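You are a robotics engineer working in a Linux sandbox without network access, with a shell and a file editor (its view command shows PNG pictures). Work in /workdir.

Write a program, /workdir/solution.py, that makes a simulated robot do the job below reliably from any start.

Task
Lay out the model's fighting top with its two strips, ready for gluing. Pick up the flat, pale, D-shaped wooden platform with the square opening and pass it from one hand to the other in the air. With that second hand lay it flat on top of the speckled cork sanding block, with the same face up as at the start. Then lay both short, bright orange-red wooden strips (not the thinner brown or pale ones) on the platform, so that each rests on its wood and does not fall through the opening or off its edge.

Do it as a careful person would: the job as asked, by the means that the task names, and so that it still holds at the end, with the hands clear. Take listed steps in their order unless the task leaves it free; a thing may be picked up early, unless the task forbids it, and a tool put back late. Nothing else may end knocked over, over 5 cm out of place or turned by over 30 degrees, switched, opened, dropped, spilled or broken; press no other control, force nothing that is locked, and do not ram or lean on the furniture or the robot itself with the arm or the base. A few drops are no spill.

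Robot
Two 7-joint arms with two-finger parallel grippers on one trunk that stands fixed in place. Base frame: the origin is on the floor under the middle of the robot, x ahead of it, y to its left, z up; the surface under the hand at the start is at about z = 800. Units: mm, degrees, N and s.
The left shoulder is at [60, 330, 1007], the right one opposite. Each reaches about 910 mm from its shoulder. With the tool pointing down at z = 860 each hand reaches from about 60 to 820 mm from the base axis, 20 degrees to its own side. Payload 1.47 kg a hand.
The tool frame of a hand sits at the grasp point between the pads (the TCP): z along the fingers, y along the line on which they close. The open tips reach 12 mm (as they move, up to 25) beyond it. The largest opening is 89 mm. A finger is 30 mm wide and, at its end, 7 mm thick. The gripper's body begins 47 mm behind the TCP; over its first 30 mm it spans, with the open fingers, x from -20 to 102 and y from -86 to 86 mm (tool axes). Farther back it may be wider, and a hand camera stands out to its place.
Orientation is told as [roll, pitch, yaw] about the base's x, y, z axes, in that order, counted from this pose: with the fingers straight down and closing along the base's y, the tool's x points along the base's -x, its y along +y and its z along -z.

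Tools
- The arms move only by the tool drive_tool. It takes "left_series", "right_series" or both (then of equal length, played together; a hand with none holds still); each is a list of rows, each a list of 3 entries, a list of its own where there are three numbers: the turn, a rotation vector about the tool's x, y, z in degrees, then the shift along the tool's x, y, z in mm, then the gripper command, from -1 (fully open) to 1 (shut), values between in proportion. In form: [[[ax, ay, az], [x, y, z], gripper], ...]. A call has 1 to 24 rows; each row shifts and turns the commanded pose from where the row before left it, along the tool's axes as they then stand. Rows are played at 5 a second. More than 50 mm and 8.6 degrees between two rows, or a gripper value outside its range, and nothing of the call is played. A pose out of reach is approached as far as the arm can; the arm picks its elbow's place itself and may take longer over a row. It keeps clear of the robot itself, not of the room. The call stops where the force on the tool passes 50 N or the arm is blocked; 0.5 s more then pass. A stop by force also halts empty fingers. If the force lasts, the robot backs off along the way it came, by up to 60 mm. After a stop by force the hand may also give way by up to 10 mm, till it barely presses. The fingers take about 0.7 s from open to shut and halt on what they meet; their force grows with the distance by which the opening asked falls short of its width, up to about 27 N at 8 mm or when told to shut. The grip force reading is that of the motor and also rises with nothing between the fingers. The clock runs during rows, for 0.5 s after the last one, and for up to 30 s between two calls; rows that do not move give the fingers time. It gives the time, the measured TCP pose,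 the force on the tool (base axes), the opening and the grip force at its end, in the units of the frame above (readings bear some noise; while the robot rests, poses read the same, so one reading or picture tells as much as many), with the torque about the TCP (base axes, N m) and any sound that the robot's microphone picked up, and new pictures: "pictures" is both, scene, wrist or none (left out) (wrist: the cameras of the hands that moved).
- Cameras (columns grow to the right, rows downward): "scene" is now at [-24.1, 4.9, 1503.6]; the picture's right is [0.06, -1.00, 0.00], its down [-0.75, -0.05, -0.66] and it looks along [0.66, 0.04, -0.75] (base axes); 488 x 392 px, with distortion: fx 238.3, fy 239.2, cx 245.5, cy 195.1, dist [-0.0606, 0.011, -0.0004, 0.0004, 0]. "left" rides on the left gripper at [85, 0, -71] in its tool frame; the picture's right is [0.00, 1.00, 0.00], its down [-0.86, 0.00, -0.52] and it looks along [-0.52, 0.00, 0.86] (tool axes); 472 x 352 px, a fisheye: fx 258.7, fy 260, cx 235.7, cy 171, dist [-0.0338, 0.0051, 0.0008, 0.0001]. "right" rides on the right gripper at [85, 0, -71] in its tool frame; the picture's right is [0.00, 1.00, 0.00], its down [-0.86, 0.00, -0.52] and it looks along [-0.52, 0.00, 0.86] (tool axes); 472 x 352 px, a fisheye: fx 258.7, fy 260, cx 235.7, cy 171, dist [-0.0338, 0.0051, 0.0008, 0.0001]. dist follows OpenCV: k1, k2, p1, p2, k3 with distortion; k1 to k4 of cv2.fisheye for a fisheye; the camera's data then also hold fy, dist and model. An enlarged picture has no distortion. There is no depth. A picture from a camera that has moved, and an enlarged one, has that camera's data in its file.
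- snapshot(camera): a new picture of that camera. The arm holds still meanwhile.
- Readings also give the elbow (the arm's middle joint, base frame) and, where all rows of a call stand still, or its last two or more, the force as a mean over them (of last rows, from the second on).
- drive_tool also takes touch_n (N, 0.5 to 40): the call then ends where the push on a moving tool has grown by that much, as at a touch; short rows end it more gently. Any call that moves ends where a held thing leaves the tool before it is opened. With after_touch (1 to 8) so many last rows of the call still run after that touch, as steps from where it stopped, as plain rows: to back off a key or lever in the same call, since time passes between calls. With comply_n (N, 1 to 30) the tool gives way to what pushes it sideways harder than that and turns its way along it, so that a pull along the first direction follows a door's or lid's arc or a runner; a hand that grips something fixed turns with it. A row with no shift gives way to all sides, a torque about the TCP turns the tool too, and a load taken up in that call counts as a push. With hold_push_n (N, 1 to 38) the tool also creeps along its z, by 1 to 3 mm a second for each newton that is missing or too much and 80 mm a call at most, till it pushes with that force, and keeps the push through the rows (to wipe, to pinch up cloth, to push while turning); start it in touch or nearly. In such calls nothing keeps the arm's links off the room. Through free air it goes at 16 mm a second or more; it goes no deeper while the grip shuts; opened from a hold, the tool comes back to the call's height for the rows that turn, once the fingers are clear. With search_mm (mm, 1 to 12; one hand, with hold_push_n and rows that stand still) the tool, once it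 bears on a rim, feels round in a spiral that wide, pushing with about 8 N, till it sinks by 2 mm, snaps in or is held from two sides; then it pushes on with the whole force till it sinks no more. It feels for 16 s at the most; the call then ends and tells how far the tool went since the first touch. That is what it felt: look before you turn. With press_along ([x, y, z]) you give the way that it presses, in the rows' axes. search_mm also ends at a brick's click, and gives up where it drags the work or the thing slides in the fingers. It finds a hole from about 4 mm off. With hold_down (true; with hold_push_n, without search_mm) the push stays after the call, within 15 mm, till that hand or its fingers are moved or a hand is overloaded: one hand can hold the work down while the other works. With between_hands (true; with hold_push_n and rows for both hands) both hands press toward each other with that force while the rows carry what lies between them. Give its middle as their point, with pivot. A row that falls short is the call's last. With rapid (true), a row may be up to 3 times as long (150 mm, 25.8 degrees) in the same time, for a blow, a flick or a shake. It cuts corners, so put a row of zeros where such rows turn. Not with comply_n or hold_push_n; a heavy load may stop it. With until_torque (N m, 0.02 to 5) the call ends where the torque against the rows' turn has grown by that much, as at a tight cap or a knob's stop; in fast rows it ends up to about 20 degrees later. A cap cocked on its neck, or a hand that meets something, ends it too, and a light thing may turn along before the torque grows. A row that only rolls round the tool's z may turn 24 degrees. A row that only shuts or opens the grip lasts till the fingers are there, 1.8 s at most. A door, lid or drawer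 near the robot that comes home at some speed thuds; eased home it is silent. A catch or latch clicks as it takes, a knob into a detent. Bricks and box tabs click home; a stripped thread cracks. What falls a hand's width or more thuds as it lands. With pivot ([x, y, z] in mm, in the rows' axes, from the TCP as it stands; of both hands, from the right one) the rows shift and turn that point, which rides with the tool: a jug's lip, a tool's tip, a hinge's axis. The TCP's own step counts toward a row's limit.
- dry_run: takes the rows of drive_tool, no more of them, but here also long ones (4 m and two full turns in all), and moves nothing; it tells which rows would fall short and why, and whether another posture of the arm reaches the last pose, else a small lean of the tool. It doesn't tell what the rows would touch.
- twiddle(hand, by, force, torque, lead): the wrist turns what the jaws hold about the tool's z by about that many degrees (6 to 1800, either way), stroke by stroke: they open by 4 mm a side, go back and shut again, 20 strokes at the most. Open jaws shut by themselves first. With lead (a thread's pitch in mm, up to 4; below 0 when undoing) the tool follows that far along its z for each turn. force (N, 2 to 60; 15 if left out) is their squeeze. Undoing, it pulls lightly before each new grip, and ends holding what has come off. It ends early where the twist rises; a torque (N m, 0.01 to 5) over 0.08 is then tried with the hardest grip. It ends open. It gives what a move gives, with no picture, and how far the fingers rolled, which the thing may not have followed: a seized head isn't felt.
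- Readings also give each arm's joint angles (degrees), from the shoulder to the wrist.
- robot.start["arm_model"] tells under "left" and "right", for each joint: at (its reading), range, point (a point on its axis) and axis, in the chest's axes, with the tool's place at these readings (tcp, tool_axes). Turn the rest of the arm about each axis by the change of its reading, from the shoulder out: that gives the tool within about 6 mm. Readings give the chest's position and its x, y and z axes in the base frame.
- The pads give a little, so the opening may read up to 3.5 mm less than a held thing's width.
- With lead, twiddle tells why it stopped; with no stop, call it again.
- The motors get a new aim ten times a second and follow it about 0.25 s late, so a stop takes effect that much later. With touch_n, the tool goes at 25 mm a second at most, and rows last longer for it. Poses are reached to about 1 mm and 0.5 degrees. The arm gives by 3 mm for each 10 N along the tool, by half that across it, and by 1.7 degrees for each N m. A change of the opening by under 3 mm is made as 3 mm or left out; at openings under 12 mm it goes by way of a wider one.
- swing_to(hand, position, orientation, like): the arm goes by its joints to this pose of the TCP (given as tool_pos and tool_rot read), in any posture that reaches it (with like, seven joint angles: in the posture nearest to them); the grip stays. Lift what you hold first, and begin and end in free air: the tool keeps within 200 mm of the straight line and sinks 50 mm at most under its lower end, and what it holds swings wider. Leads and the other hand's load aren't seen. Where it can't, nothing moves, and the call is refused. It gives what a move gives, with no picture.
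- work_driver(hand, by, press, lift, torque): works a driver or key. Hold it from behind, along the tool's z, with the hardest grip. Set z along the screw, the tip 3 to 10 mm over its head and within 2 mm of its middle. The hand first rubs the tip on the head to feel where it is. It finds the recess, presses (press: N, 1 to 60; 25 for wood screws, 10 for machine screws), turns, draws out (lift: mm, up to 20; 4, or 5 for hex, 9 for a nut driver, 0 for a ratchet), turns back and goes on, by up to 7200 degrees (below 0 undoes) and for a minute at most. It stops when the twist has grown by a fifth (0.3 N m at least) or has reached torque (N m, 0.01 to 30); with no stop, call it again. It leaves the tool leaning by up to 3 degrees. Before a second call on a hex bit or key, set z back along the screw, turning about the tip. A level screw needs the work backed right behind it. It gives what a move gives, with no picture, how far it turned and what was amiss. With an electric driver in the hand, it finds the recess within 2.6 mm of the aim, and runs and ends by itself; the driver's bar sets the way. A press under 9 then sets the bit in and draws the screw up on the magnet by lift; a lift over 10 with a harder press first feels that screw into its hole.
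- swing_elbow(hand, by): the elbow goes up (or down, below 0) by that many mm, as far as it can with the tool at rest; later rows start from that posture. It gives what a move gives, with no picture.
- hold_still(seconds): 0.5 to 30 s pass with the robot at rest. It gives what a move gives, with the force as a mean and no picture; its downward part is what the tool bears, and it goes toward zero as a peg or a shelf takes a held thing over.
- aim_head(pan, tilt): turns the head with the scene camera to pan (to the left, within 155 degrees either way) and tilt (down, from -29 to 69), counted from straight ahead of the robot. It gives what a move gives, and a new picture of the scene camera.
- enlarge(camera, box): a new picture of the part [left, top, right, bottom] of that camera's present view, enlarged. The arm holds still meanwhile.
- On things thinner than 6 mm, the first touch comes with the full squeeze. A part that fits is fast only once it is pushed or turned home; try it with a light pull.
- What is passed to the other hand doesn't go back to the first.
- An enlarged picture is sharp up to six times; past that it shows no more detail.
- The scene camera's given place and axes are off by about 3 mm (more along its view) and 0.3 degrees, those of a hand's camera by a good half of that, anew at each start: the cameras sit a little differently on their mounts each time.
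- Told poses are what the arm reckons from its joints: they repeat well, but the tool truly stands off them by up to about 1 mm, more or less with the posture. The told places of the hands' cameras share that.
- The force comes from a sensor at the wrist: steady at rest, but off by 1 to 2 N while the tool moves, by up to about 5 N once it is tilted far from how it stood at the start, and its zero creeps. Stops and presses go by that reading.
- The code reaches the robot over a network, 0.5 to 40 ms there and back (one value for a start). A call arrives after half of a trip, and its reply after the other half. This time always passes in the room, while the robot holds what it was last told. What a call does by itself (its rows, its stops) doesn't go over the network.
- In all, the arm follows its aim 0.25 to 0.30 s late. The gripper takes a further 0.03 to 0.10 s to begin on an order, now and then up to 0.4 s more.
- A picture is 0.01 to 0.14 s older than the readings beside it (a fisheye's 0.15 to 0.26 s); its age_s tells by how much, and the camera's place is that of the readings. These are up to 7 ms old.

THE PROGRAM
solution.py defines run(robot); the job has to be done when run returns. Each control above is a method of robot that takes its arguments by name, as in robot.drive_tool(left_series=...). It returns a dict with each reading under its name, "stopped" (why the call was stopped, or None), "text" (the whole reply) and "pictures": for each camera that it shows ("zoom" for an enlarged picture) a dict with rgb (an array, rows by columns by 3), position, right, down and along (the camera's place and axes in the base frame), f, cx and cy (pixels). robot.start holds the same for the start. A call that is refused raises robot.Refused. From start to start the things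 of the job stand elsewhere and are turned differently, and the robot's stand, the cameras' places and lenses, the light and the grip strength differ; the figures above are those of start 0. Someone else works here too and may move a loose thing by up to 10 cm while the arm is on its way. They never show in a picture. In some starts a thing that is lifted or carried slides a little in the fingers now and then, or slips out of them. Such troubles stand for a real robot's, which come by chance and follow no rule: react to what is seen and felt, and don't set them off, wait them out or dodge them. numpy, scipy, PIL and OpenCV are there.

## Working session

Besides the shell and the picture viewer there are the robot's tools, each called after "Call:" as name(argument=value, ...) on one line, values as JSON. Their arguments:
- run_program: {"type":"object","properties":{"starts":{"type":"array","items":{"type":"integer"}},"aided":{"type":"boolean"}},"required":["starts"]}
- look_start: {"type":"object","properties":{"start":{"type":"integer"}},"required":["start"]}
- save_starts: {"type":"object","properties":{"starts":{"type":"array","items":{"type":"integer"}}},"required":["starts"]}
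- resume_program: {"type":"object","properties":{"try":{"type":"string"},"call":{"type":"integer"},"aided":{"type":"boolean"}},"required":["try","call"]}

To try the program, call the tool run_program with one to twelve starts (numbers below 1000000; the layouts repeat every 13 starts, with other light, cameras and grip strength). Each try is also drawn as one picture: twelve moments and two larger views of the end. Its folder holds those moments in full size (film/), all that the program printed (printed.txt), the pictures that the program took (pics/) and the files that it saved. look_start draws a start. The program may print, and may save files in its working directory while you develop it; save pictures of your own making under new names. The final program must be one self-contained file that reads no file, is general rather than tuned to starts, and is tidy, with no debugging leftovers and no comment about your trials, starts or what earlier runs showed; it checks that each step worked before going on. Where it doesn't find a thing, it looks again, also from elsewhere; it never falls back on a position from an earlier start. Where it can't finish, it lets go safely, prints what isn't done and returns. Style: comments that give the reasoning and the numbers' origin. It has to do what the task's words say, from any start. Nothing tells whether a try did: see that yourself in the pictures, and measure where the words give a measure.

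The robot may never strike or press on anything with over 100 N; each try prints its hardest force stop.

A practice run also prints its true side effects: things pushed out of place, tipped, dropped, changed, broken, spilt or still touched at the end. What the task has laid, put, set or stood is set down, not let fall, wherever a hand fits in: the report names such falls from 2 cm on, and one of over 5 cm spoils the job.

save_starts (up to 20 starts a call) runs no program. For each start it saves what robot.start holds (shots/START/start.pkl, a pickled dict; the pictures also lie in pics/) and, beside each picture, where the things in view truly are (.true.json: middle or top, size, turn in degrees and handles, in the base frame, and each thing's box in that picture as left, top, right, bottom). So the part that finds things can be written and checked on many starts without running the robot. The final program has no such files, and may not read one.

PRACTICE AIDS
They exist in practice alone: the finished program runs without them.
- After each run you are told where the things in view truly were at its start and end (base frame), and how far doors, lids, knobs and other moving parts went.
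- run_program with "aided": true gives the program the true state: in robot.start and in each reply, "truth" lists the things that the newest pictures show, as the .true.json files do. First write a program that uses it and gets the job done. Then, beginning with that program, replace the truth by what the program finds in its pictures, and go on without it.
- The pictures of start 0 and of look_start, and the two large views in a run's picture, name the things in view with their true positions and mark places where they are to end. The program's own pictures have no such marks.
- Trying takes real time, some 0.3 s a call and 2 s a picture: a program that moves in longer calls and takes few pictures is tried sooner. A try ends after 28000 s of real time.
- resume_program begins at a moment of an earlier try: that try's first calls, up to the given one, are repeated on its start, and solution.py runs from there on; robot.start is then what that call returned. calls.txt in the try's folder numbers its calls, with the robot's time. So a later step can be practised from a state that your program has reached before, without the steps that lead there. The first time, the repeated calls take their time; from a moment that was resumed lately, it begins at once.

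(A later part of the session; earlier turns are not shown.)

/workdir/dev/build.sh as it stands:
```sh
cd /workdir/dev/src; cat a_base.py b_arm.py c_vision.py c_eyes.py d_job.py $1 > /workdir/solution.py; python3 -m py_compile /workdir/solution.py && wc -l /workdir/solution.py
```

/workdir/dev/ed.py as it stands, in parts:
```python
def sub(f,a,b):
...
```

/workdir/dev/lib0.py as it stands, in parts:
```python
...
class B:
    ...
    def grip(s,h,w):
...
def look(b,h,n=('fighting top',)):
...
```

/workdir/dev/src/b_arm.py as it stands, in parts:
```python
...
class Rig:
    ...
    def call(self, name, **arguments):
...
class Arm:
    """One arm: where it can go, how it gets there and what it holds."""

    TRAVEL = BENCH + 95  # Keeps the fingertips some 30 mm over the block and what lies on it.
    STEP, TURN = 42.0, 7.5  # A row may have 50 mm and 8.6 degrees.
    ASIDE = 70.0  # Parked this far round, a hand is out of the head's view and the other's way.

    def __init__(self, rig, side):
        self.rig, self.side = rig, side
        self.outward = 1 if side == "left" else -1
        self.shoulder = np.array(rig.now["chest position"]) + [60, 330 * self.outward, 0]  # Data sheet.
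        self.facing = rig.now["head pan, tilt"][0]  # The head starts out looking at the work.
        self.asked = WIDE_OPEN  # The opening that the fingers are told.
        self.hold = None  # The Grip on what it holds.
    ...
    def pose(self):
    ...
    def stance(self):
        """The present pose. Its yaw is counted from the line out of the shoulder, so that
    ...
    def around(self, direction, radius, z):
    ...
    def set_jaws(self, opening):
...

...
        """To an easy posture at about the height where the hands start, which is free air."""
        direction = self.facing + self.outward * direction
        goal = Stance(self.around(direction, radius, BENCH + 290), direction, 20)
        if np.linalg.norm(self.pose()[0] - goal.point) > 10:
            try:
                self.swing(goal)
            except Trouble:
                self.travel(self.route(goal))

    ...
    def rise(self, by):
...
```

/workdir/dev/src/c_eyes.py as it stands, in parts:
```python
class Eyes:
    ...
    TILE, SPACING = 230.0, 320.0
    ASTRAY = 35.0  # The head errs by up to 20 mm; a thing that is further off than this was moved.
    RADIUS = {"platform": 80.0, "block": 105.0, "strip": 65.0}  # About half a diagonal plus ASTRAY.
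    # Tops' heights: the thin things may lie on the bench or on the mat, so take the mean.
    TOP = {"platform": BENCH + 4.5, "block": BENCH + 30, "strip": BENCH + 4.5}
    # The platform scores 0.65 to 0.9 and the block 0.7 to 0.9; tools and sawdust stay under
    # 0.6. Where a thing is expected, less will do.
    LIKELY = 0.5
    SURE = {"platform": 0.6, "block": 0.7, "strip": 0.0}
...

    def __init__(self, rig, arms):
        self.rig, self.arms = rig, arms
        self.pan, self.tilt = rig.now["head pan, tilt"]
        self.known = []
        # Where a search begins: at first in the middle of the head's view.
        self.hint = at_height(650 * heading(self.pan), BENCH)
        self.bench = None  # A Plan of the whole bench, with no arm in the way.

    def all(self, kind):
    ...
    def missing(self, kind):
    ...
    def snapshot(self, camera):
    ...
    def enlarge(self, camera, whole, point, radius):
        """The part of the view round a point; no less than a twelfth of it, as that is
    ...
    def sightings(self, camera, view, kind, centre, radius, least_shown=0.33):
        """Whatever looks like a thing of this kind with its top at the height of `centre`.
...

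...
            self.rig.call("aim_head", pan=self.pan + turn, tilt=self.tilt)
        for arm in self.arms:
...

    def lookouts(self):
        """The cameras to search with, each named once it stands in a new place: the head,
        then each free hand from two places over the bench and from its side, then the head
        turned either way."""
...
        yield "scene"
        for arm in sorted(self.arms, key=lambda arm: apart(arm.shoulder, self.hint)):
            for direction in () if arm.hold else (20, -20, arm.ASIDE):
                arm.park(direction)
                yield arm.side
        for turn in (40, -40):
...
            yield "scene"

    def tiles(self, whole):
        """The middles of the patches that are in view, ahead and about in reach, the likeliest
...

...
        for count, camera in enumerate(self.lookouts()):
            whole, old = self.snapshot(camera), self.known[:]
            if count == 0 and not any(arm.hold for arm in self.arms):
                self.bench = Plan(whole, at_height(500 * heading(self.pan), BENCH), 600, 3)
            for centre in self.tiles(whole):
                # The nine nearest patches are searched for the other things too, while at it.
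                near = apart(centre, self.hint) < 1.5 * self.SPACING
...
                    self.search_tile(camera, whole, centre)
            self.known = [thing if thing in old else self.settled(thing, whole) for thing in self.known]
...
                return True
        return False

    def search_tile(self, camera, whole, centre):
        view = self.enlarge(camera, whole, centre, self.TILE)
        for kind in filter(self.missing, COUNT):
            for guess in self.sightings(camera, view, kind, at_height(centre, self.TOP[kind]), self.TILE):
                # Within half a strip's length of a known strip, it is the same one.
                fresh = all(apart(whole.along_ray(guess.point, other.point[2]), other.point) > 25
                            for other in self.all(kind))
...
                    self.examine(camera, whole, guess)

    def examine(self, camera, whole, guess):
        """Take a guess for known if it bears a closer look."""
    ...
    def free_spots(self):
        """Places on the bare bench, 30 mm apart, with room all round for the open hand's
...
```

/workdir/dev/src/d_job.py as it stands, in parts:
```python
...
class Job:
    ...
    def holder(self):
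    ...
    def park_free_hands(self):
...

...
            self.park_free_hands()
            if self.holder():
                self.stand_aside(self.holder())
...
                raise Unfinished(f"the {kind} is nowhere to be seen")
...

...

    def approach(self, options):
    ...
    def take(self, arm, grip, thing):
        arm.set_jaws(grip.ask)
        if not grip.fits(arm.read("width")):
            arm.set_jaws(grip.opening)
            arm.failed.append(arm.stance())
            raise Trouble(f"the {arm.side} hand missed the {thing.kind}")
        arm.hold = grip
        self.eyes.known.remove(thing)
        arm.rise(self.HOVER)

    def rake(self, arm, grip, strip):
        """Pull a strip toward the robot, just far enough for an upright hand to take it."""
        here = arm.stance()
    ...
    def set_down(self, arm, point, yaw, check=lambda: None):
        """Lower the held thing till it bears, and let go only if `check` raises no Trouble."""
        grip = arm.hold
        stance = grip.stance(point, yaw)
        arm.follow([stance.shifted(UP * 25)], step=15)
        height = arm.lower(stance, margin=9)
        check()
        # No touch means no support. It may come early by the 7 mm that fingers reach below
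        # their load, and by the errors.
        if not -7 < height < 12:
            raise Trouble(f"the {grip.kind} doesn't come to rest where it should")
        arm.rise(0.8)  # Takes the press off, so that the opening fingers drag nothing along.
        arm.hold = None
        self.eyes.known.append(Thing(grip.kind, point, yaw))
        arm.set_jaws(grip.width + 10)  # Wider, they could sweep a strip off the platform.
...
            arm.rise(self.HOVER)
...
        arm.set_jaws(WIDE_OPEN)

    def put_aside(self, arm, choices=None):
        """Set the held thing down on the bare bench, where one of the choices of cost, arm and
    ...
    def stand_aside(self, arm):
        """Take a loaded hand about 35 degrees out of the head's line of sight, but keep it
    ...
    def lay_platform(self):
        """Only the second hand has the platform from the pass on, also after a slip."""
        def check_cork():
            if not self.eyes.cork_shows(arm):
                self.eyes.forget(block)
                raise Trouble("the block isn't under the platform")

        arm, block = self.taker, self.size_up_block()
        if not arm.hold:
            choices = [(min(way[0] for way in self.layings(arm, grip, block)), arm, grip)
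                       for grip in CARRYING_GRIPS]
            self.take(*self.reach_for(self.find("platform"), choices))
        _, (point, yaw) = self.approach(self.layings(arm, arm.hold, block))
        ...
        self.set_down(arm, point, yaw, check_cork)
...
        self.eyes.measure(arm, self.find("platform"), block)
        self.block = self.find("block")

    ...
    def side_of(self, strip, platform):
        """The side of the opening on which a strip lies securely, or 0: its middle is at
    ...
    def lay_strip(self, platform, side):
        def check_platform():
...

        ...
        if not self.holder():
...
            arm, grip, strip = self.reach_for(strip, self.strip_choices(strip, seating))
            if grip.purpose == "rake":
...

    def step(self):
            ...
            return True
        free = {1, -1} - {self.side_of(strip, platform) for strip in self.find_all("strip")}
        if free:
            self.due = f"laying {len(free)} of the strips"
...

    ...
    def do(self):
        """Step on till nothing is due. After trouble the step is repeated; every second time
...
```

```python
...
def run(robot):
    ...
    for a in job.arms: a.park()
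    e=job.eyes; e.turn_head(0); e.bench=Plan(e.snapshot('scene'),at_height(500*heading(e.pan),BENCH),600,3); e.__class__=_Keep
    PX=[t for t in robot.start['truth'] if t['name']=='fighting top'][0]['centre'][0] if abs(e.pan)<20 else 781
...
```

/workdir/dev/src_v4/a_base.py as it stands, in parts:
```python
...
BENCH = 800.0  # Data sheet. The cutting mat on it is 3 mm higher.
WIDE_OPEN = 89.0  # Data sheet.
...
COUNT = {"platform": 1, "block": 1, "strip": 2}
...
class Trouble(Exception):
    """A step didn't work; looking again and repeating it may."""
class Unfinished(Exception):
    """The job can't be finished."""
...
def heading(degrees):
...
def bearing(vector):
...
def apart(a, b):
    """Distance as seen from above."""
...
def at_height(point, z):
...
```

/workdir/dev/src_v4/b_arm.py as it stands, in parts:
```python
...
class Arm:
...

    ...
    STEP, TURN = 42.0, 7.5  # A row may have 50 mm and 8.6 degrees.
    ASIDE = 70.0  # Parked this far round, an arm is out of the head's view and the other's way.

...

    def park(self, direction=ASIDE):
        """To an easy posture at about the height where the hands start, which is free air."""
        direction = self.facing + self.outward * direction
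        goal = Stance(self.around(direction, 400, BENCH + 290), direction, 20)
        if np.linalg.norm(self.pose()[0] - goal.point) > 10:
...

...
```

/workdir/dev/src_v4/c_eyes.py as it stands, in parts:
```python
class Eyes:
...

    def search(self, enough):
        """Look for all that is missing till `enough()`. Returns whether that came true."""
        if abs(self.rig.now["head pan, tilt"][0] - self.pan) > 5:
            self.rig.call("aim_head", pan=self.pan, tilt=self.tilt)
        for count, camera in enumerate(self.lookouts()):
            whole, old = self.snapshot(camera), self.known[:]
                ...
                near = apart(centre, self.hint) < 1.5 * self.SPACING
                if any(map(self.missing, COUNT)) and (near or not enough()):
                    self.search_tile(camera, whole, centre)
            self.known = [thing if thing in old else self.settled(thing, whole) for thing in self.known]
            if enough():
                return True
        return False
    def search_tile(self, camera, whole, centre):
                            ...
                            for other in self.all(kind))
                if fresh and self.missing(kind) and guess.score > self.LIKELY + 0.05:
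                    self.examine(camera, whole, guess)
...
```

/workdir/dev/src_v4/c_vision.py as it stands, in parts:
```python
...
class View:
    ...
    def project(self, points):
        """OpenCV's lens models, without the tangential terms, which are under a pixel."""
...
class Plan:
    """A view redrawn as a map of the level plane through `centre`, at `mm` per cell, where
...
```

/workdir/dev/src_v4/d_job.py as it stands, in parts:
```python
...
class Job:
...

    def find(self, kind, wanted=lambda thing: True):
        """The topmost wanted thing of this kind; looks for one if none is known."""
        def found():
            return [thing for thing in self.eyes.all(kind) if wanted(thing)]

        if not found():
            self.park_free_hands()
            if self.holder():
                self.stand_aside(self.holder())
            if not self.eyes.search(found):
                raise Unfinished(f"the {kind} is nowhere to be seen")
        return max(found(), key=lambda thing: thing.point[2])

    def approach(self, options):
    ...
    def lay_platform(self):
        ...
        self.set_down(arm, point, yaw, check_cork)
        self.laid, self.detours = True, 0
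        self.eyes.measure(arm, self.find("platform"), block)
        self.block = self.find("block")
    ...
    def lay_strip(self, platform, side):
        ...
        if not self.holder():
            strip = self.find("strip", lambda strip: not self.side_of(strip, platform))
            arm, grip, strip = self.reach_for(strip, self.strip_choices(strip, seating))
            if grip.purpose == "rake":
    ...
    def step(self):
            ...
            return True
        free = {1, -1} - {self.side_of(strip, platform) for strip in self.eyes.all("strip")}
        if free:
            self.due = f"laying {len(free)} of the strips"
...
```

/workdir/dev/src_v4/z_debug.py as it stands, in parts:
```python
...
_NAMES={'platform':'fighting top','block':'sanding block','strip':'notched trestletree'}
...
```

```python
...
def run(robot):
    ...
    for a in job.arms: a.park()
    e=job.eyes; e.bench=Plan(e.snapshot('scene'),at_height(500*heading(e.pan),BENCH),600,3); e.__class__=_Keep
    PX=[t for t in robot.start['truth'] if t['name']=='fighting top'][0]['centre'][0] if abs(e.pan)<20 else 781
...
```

```bash
cd /workdir; PYTHONPATH=dev:$PYTHONPATH python3 - <<'E'
from ed import sub
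sub('b_arm.py',"an arm is out of the head's view and the other's way.","a hand is out of the head's view and the other's way.")
sub('b_arm.py','''    def park(self, direction=ASIDE):''','''    def park(self, direction=ASIDE, radius=400.0):''')
sub('b_arm.py','''self.around(direction, 400, BENCH + 290)''','''self.around(direction, radius, BENCH + 290)''')
sub('c_eyes.py','''    def lookouts(self):
        """The cameras to search with, each named once it stands in a new place: the head,
        then each free hand from two places over the bench and from its side, then the head
        turned either way."""
        yield "scene"
''','''    def turn_head(self, turn):
        """Turn the head from where it first looked, and free its view. A parked arm's elbow
        leans back, into the middle of the picture if the work lies toward that shoulder.
        With the hand 620 mm out, the upper arm has tipped over to the far side."""
        if abs(self.rig.now["head pan, tilt"][0] - self.pan - turn) > 5:
            self.rig.call("aim_head", pan=self.pan + turn, tilt=self.tilt)
        for arm in self.arms:
            if not arm.hold and abs(bearing(arm.shoulder) - self.pan) < 60:
                arm.park(radius=620)

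    def lookouts(self):
        """The cameras to search with, each named once it stands in a new place: the head,
        then each free hand from two places over the bench and from its side, then the head
        turned either way."""
        self.turn_head(0)
        yield "scene"
''')
sub('c_eyes.py','''            self.rig.call("aim_head", pan=self.pan + turn, tilt=self.tilt)
            yield "scene"
''','''            self.turn_head(turn)
            yield "scene"
''')
sub('c_eyes.py','''    def search(self, enough):
        """Look for all that is missing till `enough()`. Returns whether that came true."""
        if abs(self.rig.now["head pan, tilt"][0] - self.pan) > 5:
            self.rig.call("aim_head", pan=self.pan, tilt=self.tilt)
''','''    def search(self, kind):
        """Look round till no thing of this kind is missing. Returns whether that came true."""
''')
sub('c_eyes.py','''                if any(map(self.missing, COUNT)) and (near or not enough()):''','''                if self.missing(kind) or (near and any(map(self.missing, COUNT))):''')
sub('c_eyes.py','''            if enough():
''','''            if not self.missing(kind):
''')
sub('c_eyes.py','''guess.score > self.LIKELY + 0.05:''','''guess.score > self.FAINT[kind]:''')
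sub('c_eyes.py','''    SURE = {"platform": 0.6, "block": 0.7, "strip": 0.0}
''','''    SURE = {"platform": 0.6, "block": 0.7, "strip": 0.0}
    # Worth a closer look. In a patch's coarse picture a blurred camera loses the speckles.
    FAINT = {"platform": 0.45, "block": 0.35, "strip": 0.0}
''')
sub('d_job.py','''    def find(self, kind, wanted=lambda thing: True):
        """The topmost wanted thing of this kind; looks for one if none is known."""
        def found():
            return [thing for thing in self.eyes.all(kind) if wanted(thing)]

        if not found():
            self.park_free_hands()
            if self.holder():
                self.stand_aside(self.holder())
            if not self.eyes.search(found):
                raise Unfinished(f"the {kind} is nowhere to be seen")
        return max(found(), key=lambda thing: thing.point[2])
''','''    def find_all(self, kind):
        """The things of this kind that no hand holds; looks for any that is missing."""
        if self.eyes.missing(kind):
            self.park_free_hands()
            if self.holder():
                self.stand_aside(self.holder())
            if not self.eyes.search(kind):
                raise Unfinished(f"the {kind} is nowhere to be seen")
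        return self.eyes.all(kind)

    def find(self, kind):
        return self.find_all(kind)[0]
''')
sub('d_job.py','''            strip = self.find("strip", lambda strip: not self.side_of(strip, platform))
''','''            # One that isn't laid yet; the higher first, as it may lie on the platform askew.
            strip = max(self.find_all("strip"), key=lambda one: (not self.side_of(one, platform), one.point[2]))
''')
sub('d_job.py','''for strip in self.eyes.all("strip")}
        if free:''','''for strip in self.find_all("strip")}
        if free:''')
sub('d_job.py','''        self.laid, self.detours = True, 0
''','''        self.laid, self.detours, self.due = True, 0, "laying the strips"
''')
sub('d_job.py','''        arm.rise(self.HOVER)
        arm.set_jaws(WIDE_OPEN)

    def put_aside''','''        with suppress(Trouble):  # Near the trunk the arm may fall short; half the way will do.
            arm.rise(self.HOVER)
        if arm.pose()[0][2] < stance.point[2] + self.HOVER / 2:
            raise Trouble(f"the {arm.side} hand doesn't get clear of the {grip.kind}")
        arm.set_jaws(WIDE_OPEN)

    def put_aside''')
sub('z_ghost.py','''    e=job.eyes; e.bench''','''    e=job.eyes; e.turn_head(0); e.bench''')
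E
cat > dev/src/x_exp.py <<'E'

def run(robot):
    job=Job(robot); e=job.eyes; job.park_free_hands(); rig=job.rig
    truth=[t for t in robot.start['truth'] if t['name'] in _NAMES.values()]
    f=open('looks.txt','w',buffering=1)
    for count,camera in enumerate(e.lookouts()):
        whole=e.snapshot(camera)
        if count==0:
            e.bench=Plan(whole,at_height(500*heading(e.pan),BENCH),600,3); im=whole.rgb[:,:,::-1].astype(np.uint8).copy()
            for s in e.free_spots(): cv2.circle(im,tuple(int(x) for x in whole.project(s)),1,(255,0,0),-1)
            cv2.imwrite('spots.png',im)
        if count in(3,6): continue
        for centre in e.tiles(whole):
            view=e.enlarge(camera,whole,centre,e.TILE)
            for kind in COUNT:
                for g in e.sightings(camera,view,kind,at_height(centre,e.TOP[kind]),e.TILE):
                    d=min([apart(g.point,t['centre']) for t in rig.now['truth']+truth if t['name']==_NAMES[kind]]+[999])
                    if g.score>e.FAINT[kind]:
                        e.known=[]; old=e.SURE; e.SURE=dict.fromkeys(COUNT,0); e.examine(camera,whole,g); e.SURE=old
                        s=e.known[0].score if e.known else 0; e.known=[]
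                    elif d<30: s=-1
                    else: continue
                    f.write(f'{count} {camera} {kind} {d:.0f} {g.score:.2f} {s:.2f} {g.point[0]:.0f} {g.point[1]:.0f}\n')
E
sh dev/build.sh "z_debug.py x_exp.py"
```

```text
1464 /workdir/solution.py
```

Call:
run_program(starts=[103,100,74,90,81,82,83,84], aided=true)

```text
start 103: the program ran to its end; ended at 372 s after 174 calls; force stops 0; side effects: none; picture: runs/045_start103/film.png
truly, at the start (base frame, mm): fighting top middle [389.0, 573.0, 805.0], turned -135.0 degrees; sanding block middle [374.0, 408.0, 815.0], turned -120.0 degrees; notched trestletree middle [716.0, 500.0, 805.0], turned -105.0 degrees; notched trestletree middle [246.0, 368.0, 802.0], turned -34.0 degrees; walnut batten middle [462.0, 586.0, 804.0], turned -84.0 degrees; pin vice middle [339.0, 680.0, 810.0], turned 23.0 degrees; empty zip bag middle [541.0, 585.0, 804.0], its own corners [[472.0, 622.0, 804.0], [530.0, 501.0, 804.0], [613.0, 540.0, 804.0], [556.0, 662.0, 804.0]], 100% lying open; nail file middle [412.0, 694.0, 805.0], turned 33.0 degrees; glue tube middle [348.0, 710.0, 807.0], turned -96.0 degrees; glue tube cap middle [329.0, 712.0, 810.0], turned -96.0 degrees; black bottle cap middle [398.0, 717.0, 807.0], turned -45.0 degrees; paper scrap middle [386.0, 738.0, 804.0], its own corners [[360.0, 729.0, 803.0], [397.0, 698.0, 803.0], [421.0, 758.0, 804.0], [385.0, 767.0, 806.0]], 100% lying open; cutting mat middle [555.0, 697.0, 801.0], turned -45.0 degrees; lime strip middle [370.0, 769.0, 804.0], turned -164.0 degrees; narrow lime strip middle [395.0, 770.0, 804.0], turned -164.0 degrees; marker cap middle [303.0, 765.0, 807.0], turned -159.0 degrees
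truly, at the end (base frame, mm): fighting top middle [389.0, 573.0, 805.0], turned -135.0 degrees; sanding block middle [374.0, 408.0, 815.0], turned -120.0 degrees; notched trestletree middle [716.0, 500.0, 805.0], turned -105.0 degrees; notched trestletree middle [246.0, 368.0, 802.0], turned -34.0 degrees; vice knob middle [-138.0, 1122.0, 830.0], turned to 0.0 degrees (shut 0.0, open 2160.0); vice jaw middle [-90.0, 1169.0, 844.0], slid to 0.0 (shut 0.0, open 18.0); pencil middle [194.0, 972.0, 804.0], turned -41.0 degrees; sanding disc middle [261.0, 1082.0, 885.0], turned to 0.0 degrees (shut 0.0, open 360.0)
truly, parts that move: vice jaw slides from 0 (shut) to 18 (open) mm: 0 at the start, 0 to 0 on the way, 0 at the end; sanding disc turns from 0 (shut) to 360 (open) degrees: 0 at the start, 0 to 0 on the way, 0 at the end; vice knob turns from 0 (shut) to 2160 (open) degrees: 0 at the start, 0 to 0 on the way, 0 at the end

start 100: the program ran to its end; ended at 395 s after 161 calls; force stops 0; side effects: none; picture: runs/045_start100/film.png
truly, at the start (base frame, mm): fighting top middle [483.0, 621.0, 805.0], turned -41.0 degrees; sanding block middle [374.0, 303.0, 815.0], turned 90.0 degrees; notched trestletree middle [786.0, 495.0, 805.0], turned -158.0 degrees; notched trestletree middle [123.0, 467.0, 802.0], turned 171.0 degrees; walnut batten middle [497.0, 551.0, 804.0], turned -84.0 degrees; pin vice middle [375.0, 645.0, 810.0], turned 23.0 degrees; nail file middle [447.0, 658.0, 805.0], turned 33.0 degrees; glue tube middle [383.0, 675.0, 807.0], turned -96.0 degrees; glue tube cap middle [364.0, 677.0, 810.0], turned -96.0 degrees; black bottle cap middle [434.0, 682.0, 807.0], turned -45.0 degrees; empty zip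 bag middle [577.0, 549.0, 804.0], its own corners [[508.0, 587.0, 804.0], [565.0, 465.0, 804.0], [649.0, 505.0, 804.0], [591.0, 627.0, 804.0]], 100% lying open; paper scrap middle [422.0, 703.0, 804.0], its own corners [[396.0, 693.0, 803.0], [432.0, 663.0, 803.0], [457.0, 723.0, 804.0], [421.0, 731.0, 806.0]], 100% lying open; lime strip middle [405.0, 734.0, 804.0], turned -164.0 degrees; marker cap middle [338.0, 730.0, 807.0], turned -159.0 degrees; narrow lime strip middle [430.0, 735.0, 804.0], turned -164.0 degrees; steel rule middle [346.0, 729.0, 803.0], turned -164.0 degrees
truly, at the end (base frame, mm): fighting top middle [483.0, 621.0, 805.0], turned -41.0 degrees; sanding block middle [374.0, 303.0, 815.0], turned 90.0 degrees; notched trestletree middle [786.0, 495.0, 805.0], turned -158.0 degrees; notched trestletree middle [123.0, 467.0, 802.0], turned 171.0 degrees; vice knob middle [-102.0, 1086.0, 830.0], turned to 0.0 degrees (shut 0.0, open 2160.0); vice jaw middle [-55.0, 1134.0, 844.0], slid to 0.0 (shut 0.0, open 18.0); pencil middle [229.0, 937.0, 804.0], turned -41.0 degrees; sanding disc middle [297.0, 1047.0, 885.0], turned to 0.0 degrees (shut 0.0, open 360.0)
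truly, parts that move: vice knob turns from 0 (shut) to 2160 (open) degrees: 0 at the start, 0 to 0 on the way, 0 at the end; vice jaw slides from 0 (shut) to 18 (open) mm: 0 at the start, 0 to 0 on the way, 0 at the end; sanding disc turns from 0 (shut) to 360 (open) degrees: 0 at the start, 0 to 0 on the way, 0 at the end

start 74: the program ran to its end; ended at 397 s after 177 calls; force stops 0; side effects: none; picture: runs/045_start74/film.png
truly, at the start (base frame, mm): fighting top middle [483.0, 621.0, 805.0], turned -41.0 degrees; sanding block middle [374.0, 303.0, 815.0], turned 90.0 degrees; notched trestletree middle [786.0, 495.0, 805.0], turned -158.0 degrees; notched trestletree middle [123.0, 467.0, 802.0], turned 171.0 degrees; pin vice middle [375.0, 645.0, 810.0], turned 23.0 degrees; walnut batten middle [497.0, 551.0, 804.0], turned -84.0 degrees; glue tube cap middle [364.0, 677.0, 810.0], turned -96.0 degrees; glue tube middle [383.0, 675.0, 807.0], turned -96.0 degrees; nail file middle [447.0, 658.0, 805.0], turned 33.0 degrees; black bottle cap middle [434.0, 682.0, 807.0], turned -45.0 degrees; paper scrap middle [422.0, 703.0, 804.0], its own corners [[396.0, 693.0, 803.0], [432.0, 663.0, 803.0], [457.0, 723.0, 804.0], [421.0, 731.0, 806.0]], 100% lying open; empty zip bag middle [577.0, 549.0, 804.0], its own corners [[508.0, 587.0, 804.0], [565.0, 465.0, 804.0], [649.0, 505.0, 804.0], [591.0, 627.0, 804.0]], 100% lying open; marker cap middle [338.0, 730.0, 807.0], turned -159.0 degrees; steel rule middle [346.0, 729.0, 803.0], turned -164.0 degrees; lime strip middle [405.0, 734.0, 804.0], turned -164.0 degrees; narrow lime strip middle [430.0, 735.0, 804.0], turned -164.0 degrees
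truly, at the end (base frame, mm): fighting top middle [483.0, 621.0, 805.0], turned -41.0 degrees; sanding block middle [374.0, 303.0, 815.0], turned 90.0 degrees; notched trestletree middle [123.0, 467.0, 802.0], turned 171.0 degrees; vice knob middle [-102.0, 1086.0, 830.0], turned to 0.0 degrees (shut 0.0, open 2160.0); vice jaw middle [-55.0, 1134.0, 844.0], slid to 0.0 (shut 0.0, open 18.0)
truly, parts that move: vice knob turns from 0 (shut) to 2160 (open) degrees: 0 at the start, 0 to 0 on the way, 0 at the end; vice jaw slides from 0 (shut) to 18 (open) mm: 0 at the start, 0 to 0 on the way, 0 at the end

start 90: the program ran to its end; ended at 369 s after 160 calls; force stops 0; side effects: none; picture: runs/045_start90/film.png
truly, at the start (base frame, mm): fighting top middle [389.0, 573.0, 805.0], turned -135.0 degrees; sanding block middle [374.0, 408.0, 815.0], turned -120.0 degrees; notched trestletree middle [716.0, 500.0, 805.0], turned -105.0 degrees; notched trestletree middle [246.0, 368.0, 802.0], turned -34.0 degrees; marker cap middle [303.0, 765.0, 807.0], turned -159.0 degrees; glue tube cap middle [329.0, 712.0, 810.0], turned -96.0 degrees; steel rule middle [311.0, 765.0, 803.0], turned -164.0 degrees; pin vice middle [339.0, 680.0, 810.0], turned 23.0 degrees; glue tube middle [348.0, 710.0, 807.0], turned -96.0 degrees; flat marker middle [355.0, 785.0, 807.0], turned -159.0 degrees; lime strip middle [370.0, 769.0, 804.0], turned -164.0 degrees; paper scrap middle [386.0, 738.0, 804.0], its own corners [[360.0, 729.0, 803.0], [397.0, 698.0, 803.0], [421.0, 758.0, 804.0], [385.0, 767.0, 806.0]], 100% lying open; black bottle cap middle [398.0, 717.0, 807.0], turned -45.0 degrees; narrow lime strip middle [395.0, 770.0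, 804.0], turned -164.0 degrees; nail file middle [412.0, 694.0, 805.0], turned 33.0 degrees; thread hank middle [396.0, 831.0, 804.0], turned -45.0 degrees
truly, at the end (base frame, mm): fighting top middle [389.0, 573.0, 805.0], turned -135.0 degrees; sanding block middle [374.0, 408.0, 815.0], turned -120.0 degrees; notched trestletree middle [246.0, 368.0, 802.0], turned -34.0 degrees; vice knob middle [-138.0, 1122.0, 830.0], turned to 0.0 degrees (shut 0.0, open 2160.0); vice jaw middle [-90.0, 1169.0, 844.0], slid to 0.0 (shut 0.0, open 18.0)
truly, parts that move: vice knob turns from 0 (shut) to 2160 (open) degrees: 0 at the start, 0 to 0 on the way, 0 at the end; vice jaw slides from 0 (shut) to 18 (open) mm: 0 at the start, 0 to 0 on the way, 0 at the end

start 81: the program ran to its end; ended at 388 s after 193 calls; force stops 0; side effects: none; picture: runs/045_start81/film.png
truly, at the start (base frame, mm): fighting top middle [781.0, 97.0, 805.0], turned -86.0 degrees; sanding block middle [438.0, -43.0, 815.0], turned -119.0 degrees; notched trestletree middle [775.0, -166.0, 805.0], turned 65.0 degrees; notched trestletree middle [423.0, 227.0, 802.0], turned -100.0 degrees; pin vice middle [721.0, 191.0, 810.0], turned -22.0 degrees; glue tube middle [748.0, 206.0, 807.0], turned -141.0 degrees; marker cap middle [755.0, 276.0, 807.0], turned 156.0 degrees; walnut batten middle [741.0, 37.0, 804.0], turned -129.0 degrees; steel rule middle [761.0, 270.0, 803.0], turned 151.0 degrees; nail file middle [782.0, 149.0, 805.0], turned -12.0 degrees; black bottle cap middle [789.0, 175.0, 807.0], turned -90.0 degrees; paper scrap middle [795.0, 198.0, 804.0], its own corners [[770.0, 210.0, 803.0], [774.0, 163.0, 803.0], [834.0, 188.0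, 804.0], [815.0, 219.0, 806.0]], 100% lying open; lime strip middle [806.0, 232.0, 804.0], turned 151.0 degrees; flat marker middle [807.0, 253.0, 807.0], turned 156.0 degrees
truly, at the end (base frame, mm): fighting top middle [781.0, 97.0, 805.0], turned -86.0 degrees; sanding block middle [438.0, -43.0, 815.0], turned -119.0 degrees; notched trestletree middle [775.0, -166.0, 805.0], turned 65.0 degrees; notched trestletree middle [423.0, 227.0, 802.0], turned -100.0 degrees
truly, parts that move: drill switch turns from -12 (shut) to 12 (open) degrees: -12 at the start, -12 to -12 on the way, -12 at the end

start 82: the program ran to its end; ended at 412 s after 194 calls; force stops 0; side effects: none; picture: runs/045_start82/film.png
truly, at the start (base frame, mm): fighting top middle [781.0, 97.0, 805.0], turned -86.0 degrees; sanding block middle [452.0, -43.0, 815.0], turned -163.0 degrees; notched trestletree middle [887.0, -166.0, 805.0], turned 91.0 degrees; notched trestletree middle [585.0, 405.0, 802.0], turned -116.0 degrees; walnut batten middle [741.0, 37.0, 804.0], turned -129.0 degrees; empty zip bag middle [796.0, -20.0, 804.0], its own corners [[774.0, 56.0, 804.0], [729.0, -71.0, 804.0], [816.0, -102.0, 804.0], [861.0, 24.0, 804.0]], 100% lying open; pin vice middle [721.0, 191.0, 810.0], turned -22.0 degrees
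truly, at the end (base frame, mm): fighting top middle [781.0, 97.0, 805.0], turned -86.0 degrees; sanding block middle [452.0, -43.0, 815.0], turned -163.0 degrees; notched trestletree middle [887.0, -166.0, 805.0], turned 91.0 degrees; notched trestletree middle [585.0, 405.0, 802.0], turned -116.0 degrees
truly, parts that move: drill switch turns from -12 (shut) to 12 (open) degrees: -12 at the start, -12 to -12 on the way, -12 at the end

start 83: the program ran to its end; ended at 382 s after 179 calls; force stops 0; side effects: none; picture: runs/045_start83/film.png
truly, at the start (base frame, mm): fighting top middle [781.0, 97.0, 805.0], turned -86.0 degrees; sanding block middle [464.0, -134.0, 815.0], turned -180.0 degrees; notched trestletree middle [456.0, -28.0, 802.0], turned -78.0 degrees; pin vice middle [721.0, 191.0, 810.0], turned -22.0 degrees; glue tube middle [748.0, 206.0, 807.0], turned -141.0 degrees; marker cap middle [755.0, 277.0, 807.0], turned 156.0 degrees; steel rule middle [761.0, 270.0, 803.0], turned 151.0 degrees; nail file middle [782.0, 149.0, 805.0], turned -12.0 degrees; paper scrap middle [795.0, 198.0, 804.0], its own corners [[770.0, 210.0, 803.0], [774.0, 163.0, 803.0], [834.0, 188.0, 804.0], [815.0, 219.0, 806.0]], 100% lying open
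truly, at the end (base frame, mm): fighting top middle [781.0, 97.0, 805.0], turned -86.0 degrees; sanding block middle [464.0, -134.0, 815.0], turned -180.0 degrees; notched trestletree middle [921.0, -221.0, 805.0], turned 24.0 degrees; notched trestletree middle [456.0, -28.0, 802.0], turned -78.0 degrees

start 84: the program ran to its end; ended at 461 s after 212 calls; force stops 0; side effects: none; picture: runs/045_start84/film.png
truly, at the start (base frame, mm): fighting top middle [731.0, 97.0, 805.0], turned -86.0 degrees; sanding block middle [523.0, -161.0, 815.0], turned 104.0 degrees; notched trestletree middle [710.0, -143.0, 805.0], turned 113.0 degrees; notched trestletree middle [471.0, 221.0, 802.0], turned 79.0 degrees; pin vice middle [671.0, 191.0, 810.0], turned -22.0 degrees; glue tube cap middle [686.0, 221.0, 810.0], turned -141.0 degrees; glue tube middle [698.0, 206.0, 807.0], turned -141.0 degrees; marker cap middle [705.0, 276.0, 807.0], turned 156.0 degrees; steel rule middle [711.0, 270.0, 803.0], turned 151.0 degrees; nail file middle [732.0, 149.0, 805.0], turned -12.0 degrees; black bottle cap middle [739.0, 175.0, 807.0], turned -90.0 degrees; paper scrap middle [745.0, 198.0, 804.0], its own corners [[720.0, 210.0, 803.0], [724.0, 163.0, 803.0], [784.0, 188.0, 804.0], [765.0, 219.0, 806.0]], 100% lying open; empty zip bag middle [746.0, -20.0, 804.0], its own corners [[724.0, 56.0, 804.0], [679.0, -71.0, 804.0], [766.0, -102.0, 804.0], [811.0, 24.0, 804.0]], 100% lying open; lime strip middle [756.0, 232.0, 804.0], turned 151.0 degrees; flat marker middle [757.0, 253.0, 807.0], turned 156.0 degrees; narrow lime strip middle [774.0, 215.0, 804.0], turned 151.0 degrees
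truly, at the end (base frame, mm): fighting top middle [731.0, 97.0, 805.0], turned -86.0 degrees; sanding block middle [523.0, -161.0, 815.0], turned 104.0 degrees; notched trestletree middle [710.0, -143.0, 805.0], turned 113.0 degrees; notched trestletree middle [471.0, 221.0, 802.0], turned 79.0 degrees
truly, parts that move: serving bobbin slides from 0 (shut) to 130 (open) mm: 0 at the start, 0 to 0 on the way, 0 at the end; drill switch turns from -12 (shut) to 12 (open) degrees: -12 at the start, -12 to -12 on the way, -12 at the end; drill feed lever turns from 0 (shut) to 60 (open) degrees: -0 at the start, -0 to -0 on the way, -0 at the end
```

```bash
cd /workdir; ls runs | tail -20; for d in runs/045_start*; do echo == $d; wc -l $d/looks.txt; ls $d | head -20 | tr '\n' ' '; echo; done; cat dev/src/x_exp.py
```

```text
037_start109
037_start110
037_start111
038_start102
038_start103
039_start103
039_start74
040_start102
041_start102
042_start102
043_start102
044_start102
045_start100
045_start103
045_start74
045_start81
045_start82
045_start83
045_start84
045_start90
== runs/045_start100
81 runs/045_start100/looks.txt
calls.txt debug.txt film film.png log.pkl looks.txt pics printed.txt solution.py spots.png 
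== runs/045_start103
91 runs/045_start103/looks.txt
calls.txt debug.txt film film.png log.pkl looks.txt pics printed.txt solution.py spots.png 
== runs/045_start74
83 runs/045_start74/looks.txt
calls.txt debug.txt film film.png log.pkl looks.txt pics printed.txt solution.py spots.png 
== runs/045_start81
103 runs/045_start81/looks.txt
calls.txt debug.txt film film.png log.pkl looks.txt pics printed.txt solution.py spots.png 
== runs/045_start82
113 runs/045_start82/looks.txt
calls.txt debug.txt film film.png log.pkl looks.txt pics printed.txt solution.py spots.png 
== runs/045_start83
87 runs/045_start83/looks.txt
calls.txt debug.txt film film.png log.pkl looks.txt pics printed.txt solution.py spots.png 
== runs/045_start84
124 runs/045_start84/looks.txt
calls.txt debug.txt film film.png log.pkl looks.txt pics printed.txt solution.py spots.png 
== runs/045_start90
72 runs/045_start90/looks.txt
calls.txt debug.txt film film.png log.pkl looks.txt pics printed.txt solution.py spots.png 

def run(robot):
    job=Job(robot); e=job.eyes; job.park_free_hands(); rig=job.rig
    truth=[t for t in robot.start['truth'] if t['name'] in _NAMES.values()]
    f=open('looks.txt','w',buffering=1)
    for count,camera in enumerate(e.lookouts()):
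        whole=e.snapshot(camera)
        if count==0:
            e.bench=Plan(whole,at_height(500*heading(e.pan),BENCH),600,3); im=whole.rgb[:,:,::-1].astype(np.uint8).copy()
            for s in e.free_spots(): cv2.circle(im,tuple(int(x) for x in whole.project(s)),1,(255,0,0),-1)
            cv2.imwrite('spots.png',im)
        if count in(3,6): continue
        for centre in e.tiles(whole):
            view=e.enlarge(camera,whole,centre,e.TILE)
            for kind in COUNT:
                for g in e.sightings(camera,view,kind,at_height(centre,e.TOP[kind]),e.TILE):
                    d=min([apart(g.point,t['centre']) for t in rig.now['truth']+truth if t['name']==_NAMES[kind]]+[999])
                    if g.score>e.FAINT[kind]:
                        e.known=[]; old=e.SURE; e.SURE=dict.fromkeys(COUNT,0); e.examine(camera,whole,g); e.SURE=old
                        s=e.known[0].score if e.known else 0; e.known=[]
                    elif d<30: s=-1
                    else: continue
                    f.write(f'{count} {camera} {kind} {d:.0f} {g.score:.2f} {s:.2f} {g.point[0]:.0f} {g.point[1]:.0f}\n')
```

```bash
cd /workdir; wc -l dev/src/*.py; cat dev/src/c_eyes.py
```

```text
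  139 dev/src/a_base.py
  269 dev/src/b_arm.py
  217 dev/src/c_eyes.py
   62 dev/src/c_truth.py
  236 dev/src/c_vision.py
  501 dev/src/d_job.py
   23 dev/src/x_exp.py
   79 dev/src/z_debug.py
   18 dev/src/z_drop.py
   57 dev/src/z_ghost.py
    7 dev/src/z_rake.py
 1608 total


class Eyes:
    """Finds the things of the job and remembers where those lie that no hand holds."""

    # Half the side of a patch that is searched in one enlarged picture, and the patches'
    # spacing. They overlap by more than the block's diagonal.
    TILE, SPACING = 230.0, 320.0
    ASTRAY = 35.0  # The head errs by up to 20 mm; a thing that is further off than this was moved.
    RADIUS = {"platform": 80.0, "block": 105.0, "strip": 65.0}  # About half a diagonal plus ASTRAY.
    # Tops' heights: the thin things may lie on the bench or on the mat, so take the mean.
    TOP = {"platform": BENCH + 4.5, "block": BENCH + 30, "strip": BENCH + 4.5}
    # The platform scores 0.65 to 0.9 and the block 0.7 to 0.9; tools and sawdust stay under
    # 0.6. Where a thing is expected, less will do.
    LIKELY = 0.5
    SURE = {"platform": 0.6, "block": 0.7, "strip": 0.0}
    # Worth a closer look. In a patch's coarse picture a blurred camera loses the speckles.
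    FAINT = {"platform": 0.45, "block": 0.35, "strip": 0.0}

    def __init__(self, rig, arms):
        self.rig, self.arms = rig, arms
        self.pan, self.tilt = rig.now["head pan, tilt"]
        self.known = []
        # Where a search begins: at first in the middle of the head's view.
        self.hint = at_height(650 * heading(self.pan), BENCH)
        self.bench = None  # A Plan of the whole bench, with no arm in the way.

    def all(self, kind):
        return [thing for thing in self.known if thing.kind == kind]

    def missing(self, kind):
        held = sum(arm.hold is not None and arm.hold.kind == kind for arm in self.arms)
        return len(self.all(kind)) + held < COUNT[kind]

    def forget(self, thing):
        """A thing has moved; whatever lay on or under it, within half the block's length,
        may have moved too."""
        self.known = [other for other in self.known if apart(other.point, thing.point) > 60]
        self.hint = at_height(thing.point, BENCH)

    def snapshot(self, camera):
        return View(self.rig.call("snapshot", camera=camera)["pictures"][camera])

    def enlarge(self, camera, whole, point, radius):
        """The part of the view round a point; no less than a twelfth of it, as that is
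        already twice the enlargement which shows more."""
        ring = whole.project(point + radius * np.array([heading(a) for a in range(0, 360, 30)]))
        low = np.clip(np.minimum(ring.min(axis=0), ring.mean(axis=0) - whole.size / 24), 0, whole.size)
        high = np.clip(np.maximum(ring.max(axis=0), ring.mean(axis=0) + whole.size / 24), 0, whole.size)
        if (high - low).min() < 20 or (high - low > 0.8 * whole.size).any():
            return whole  # The point is barely in view, or there is nothing to gain.
        box = [int(edge) for edge in (*low, *high)]
        return View(self.rig.call("enlarge", camera=camera, box=box)["pictures"]["zoom"])

    def plan(self, camera, view, centre, radius, mm):
        plan = Plan(view, centre, radius, mm)
        for arm in self.arms:
            if arm.side == camera:
                for part in arm.parts():
                    plan.hide(part)
        return plan

    def sightings(self, camera, view, kind, centre, radius, least_shown=0.33):
        """Whatever looks like a thing of this kind with its top at the height of `centre`.
        Fingers and their load may hide two thirds of it."""
        # About one cell for each pixel of an enlarged picture; cork needs no finer than 1 mm.
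        plan = self.plan(camera, view, centre, radius, max(radius / 190, 1.0 if kind == "block" else 0))
        loads = [arm.load() for arm in self.arms if arm.hold and arm.side == camera]
        for thing in loads + self.all({"block": "platform", "platform": "strip"}.get(kind)):
            plan.hide(thing.hull(1.5))
        if kind == "strip":
            return plan.strips()
        # The fit takes up the rough match's steps; for the platform also 2 % in scale, from
        # the camera's place, and for the block the wall that the rough match leaves out.
        height = view.eye[2] - centre[2]
        spread = [1.5, 1.5, 0.02 * height, 0, 0, 3] if kind == "platform" else [6, 6, 0, 0, 0, 4]
        matcher = Matcher(kind, plan, least_shown)
        return [matcher.fit(guess, spread)[0] for guess in matcher.search()]

    def confirm(self, camera, view, thing, **options):
        """The thing as a close view shows it, or None if it isn't there. Of several matches
        the one wins that has shifted and turned least; 20 mm or 90 degrees cost 0.1."""
        best, seen = self.LIKELY, None
        for other in self.sightings(camera, view, thing.kind, thing.point, self.RADIUS[thing.kind], **options):
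            turn = wrap(other.yaw - thing.yaw, PERIOD[thing.kind])
            distance = apart(other.point, thing.point)
            merit = other.score - distance / 200 - abs(turn) / 900
            if distance < self.ASTRAY and merit > best:
                best, seen = merit, replace(other, yaw=thing.yaw + turn)
        return seen

    def measure(self, arm, thing, *beside):
        """Look at a known thing, and those beside it, with the camera of a hand that is near."""
        view = self.enlarge(arm.side, self.snapshot(arm.side), thing.point, self.RADIUS[thing.kind])
        seen = [self.confirm(arm.side, view, each) for each in (thing, *beside)]
        self.known = [each for each in self.known if each not in (thing, *beside)]
        for each, found in zip((thing, *beside), seen):
            if not found:
                self.forget(each)
                raise Trouble(f"the {each.kind} isn't where it was")
        self.known += seen
        if abs(seen[0].yaw - thing.yaw) > 15:  # Too much for the way that the hand has planned.
            raise Trouble(f"the {thing.kind} has turned")
        return seen[0]

    def measure_hold(self, arm):
        """The grip on the platform as it is now: it may have slid along the pads or tipped
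        between them."""
        grip, stance, load = arm.hold, arm.stance(), arm.load()
        view = self.enlarge(arm.side, self.snapshot(arm.side), load.point, 55)
        pivot = at_height(stance.point + stance.axes @ toe(grip.width), load.point[2])
        matcher = Matcher("platform", self.plan(arm.side, view, load.point, 60, 0.5), 0.33)
        # A fit that may tip always matches a little better, so it has to win clearly.
        fits = [matcher.fit(load, [4, 1.5, 2, 0, tip, 0], stance.yaw, pivot) for tip in (0, 8, 20)]
        seen, pitch = max(fits, key=lambda fit: fit[0].score - 0.05 * (fit[1] != 0))
        if seen.score < self.SURE["platform"]:
            raise Trouble(f"the platform sits askew in the {arm.side} hand")
        offset = (seen.point - stance.point) @ stance.axes * [1, 0, 1]  # The pads centre it.
        return replace(grip, offset=offset, lean=stance.lean + pitch)

    def cork_shows(self, arm):
        """Whether cork shows all over the held platform's opening, 6 mm in from its edges."""
        load = arm.load()
        plan = Plan(self.enlarge(arm.side, self.snapshot(arm.side), load.point, 40), load.point, 25, 0.5)
        places = load.point + corners((-8, 0, 8), (-9, 0, 9), (0,)) @ load.axes.T
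        return lookup(plan.speckle().astype(np.float32), plan.cells(places)[None]).min() > 0.7

    def turn_head(self, turn):
        """Turn the head from where it first looked, and free its view. A parked arm's elbow
        leans back, into the middle of the picture if the work lies toward that shoulder.
        With the hand 620 mm out, the upper arm has tipped over to the far side."""
        if abs(self.rig.now["head pan, tilt"][0] - self.pan - turn) > 5:
            self.rig.call("aim_head", pan=self.pan + turn, tilt=self.tilt)
        for arm in self.arms:
            if not arm.hold and abs(bearing(arm.shoulder) - self.pan) < 60:
                arm.park(radius=620)

    def lookouts(self):
        """The cameras to search with, each named once it stands in a new place: the head,
        then each free hand from two places over the bench and from its side, then the head
        turned either way."""
        self.turn_head(0)
        yield "scene"
        for arm in sorted(self.arms, key=lambda arm: apart(arm.shoulder, self.hint)):
            for direction in () if arm.hold else (20, -20, arm.ASIDE):
                arm.park(direction)
                yield arm.side
        for turn in (40, -40):
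            self.turn_head(turn)
            yield "scene"

    def tiles(self, whole):
        """The middles of the patches that are in view, ahead and about in reach, the likeliest
        first."""
        steps = np.arange(-4, 5) * self.SPACING
        grid = self.hint + corners(steps, steps, (0,)) @ Thing("block", self.hint, self.pan).axes.T
        centres = [centre for centre in grid
                   if min(apart(centre, arm.shoulder) for arm in self.arms) < 1000
                   and centre @ heading(self.pan) > 100
                   and whole.shows(centre + corners((-80, 80), (-80, 80), (0,))).any()]
        return sorted(centres, key=lambda centre: apart(centre, self.hint))

    def settled(self, thing, view):
        """A strip's sighting assumes the bench's height; its line of sight may end higher."""
        for base in self.all("platform") + self.all("block"):
            point = view.along_ray(thing.point, base.point[2] + THIN)
            if thing.kind == "strip" and base.margin(point) > 0:
                return replace(thing, point=point)
        return thing

    def search(self, kind):
        """Look round till no thing of this kind is missing. Returns whether that came true."""
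        for count, camera in enumerate(self.lookouts()):
            whole, old = self.snapshot(camera), self.known[:]
            if count == 0 and not any(arm.hold for arm in self.arms):
                self.bench = Plan(whole, at_height(500 * heading(self.pan), BENCH), 600, 3)
            for centre in self.tiles(whole):
                # The nine nearest patches are searched for the other things too, while at it.
                near = apart(centre, self.hint) < 1.5 * self.SPACING
                if self.missing(kind) or (near and any(map(self.missing, COUNT))):
                    self.search_tile(camera, whole, centre)
            self.known = [thing if thing in old else self.settled(thing, whole) for thing in self.known]
            if not self.missing(kind):
                return True
        return False

    def search_tile(self, camera, whole, centre):
        view = self.enlarge(camera, whole, centre, self.TILE)
        for kind in filter(self.missing, COUNT):
            for guess in self.sightings(camera, view, kind, at_height(centre, self.TOP[kind]), self.TILE):
                # Within half a strip's length of a known strip, it is the same one.
                fresh = all(apart(whole.along_ray(guess.point, other.point[2]), other.point) > 25
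                            for other in self.all(kind))
                if fresh and self.missing(kind) and guess.score > self.FAINT[kind]:
                    self.examine(camera, whole, guess)

    def examine(self, camera, whole, guess):
        """Take a guess for known if it bears a closer look."""
        close = self.enlarge(camera, whole, guess.point, self.RADIUS[guess.kind])
        heights, options = [self.TOP[guess.kind]], {}
        if guess.kind == "platform":
            heights.append(self.TOP["block"] + THIN)
            options["least_shown"] = 0.7  # Any corner passes for a third of its outline.
        seen = [self.confirm(camera, close, replace(guess, point=close.along_ray(guess.point, z)), **options)
                for z in heights]
        best = max(filter(None, seen), key=lambda thing: thing.score, default=None)
        if best and best.score > self.SURE[guess.kind]:
            self.known.append(best)

    def free_spots(self):
        """Places on the bare bench, 30 mm apart, with room all round for the open hand's
        fingers (52 mm) and the head's error."""
        room = 75
        clearance = cv2.distanceTransform(np.uint8(self.bench.bare_bench()), cv2.DIST_L2, 5)
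        rows, columns = np.nonzero(clearance[::10, ::10] * self.bench.mm > room)
        spots = [self.bench.place(10 * column, 10 * row) for row, column in zip(rows, columns)]
        return [spot for spot in spots if all(thing.margin(spot) < -room for thing in self.known)]
```

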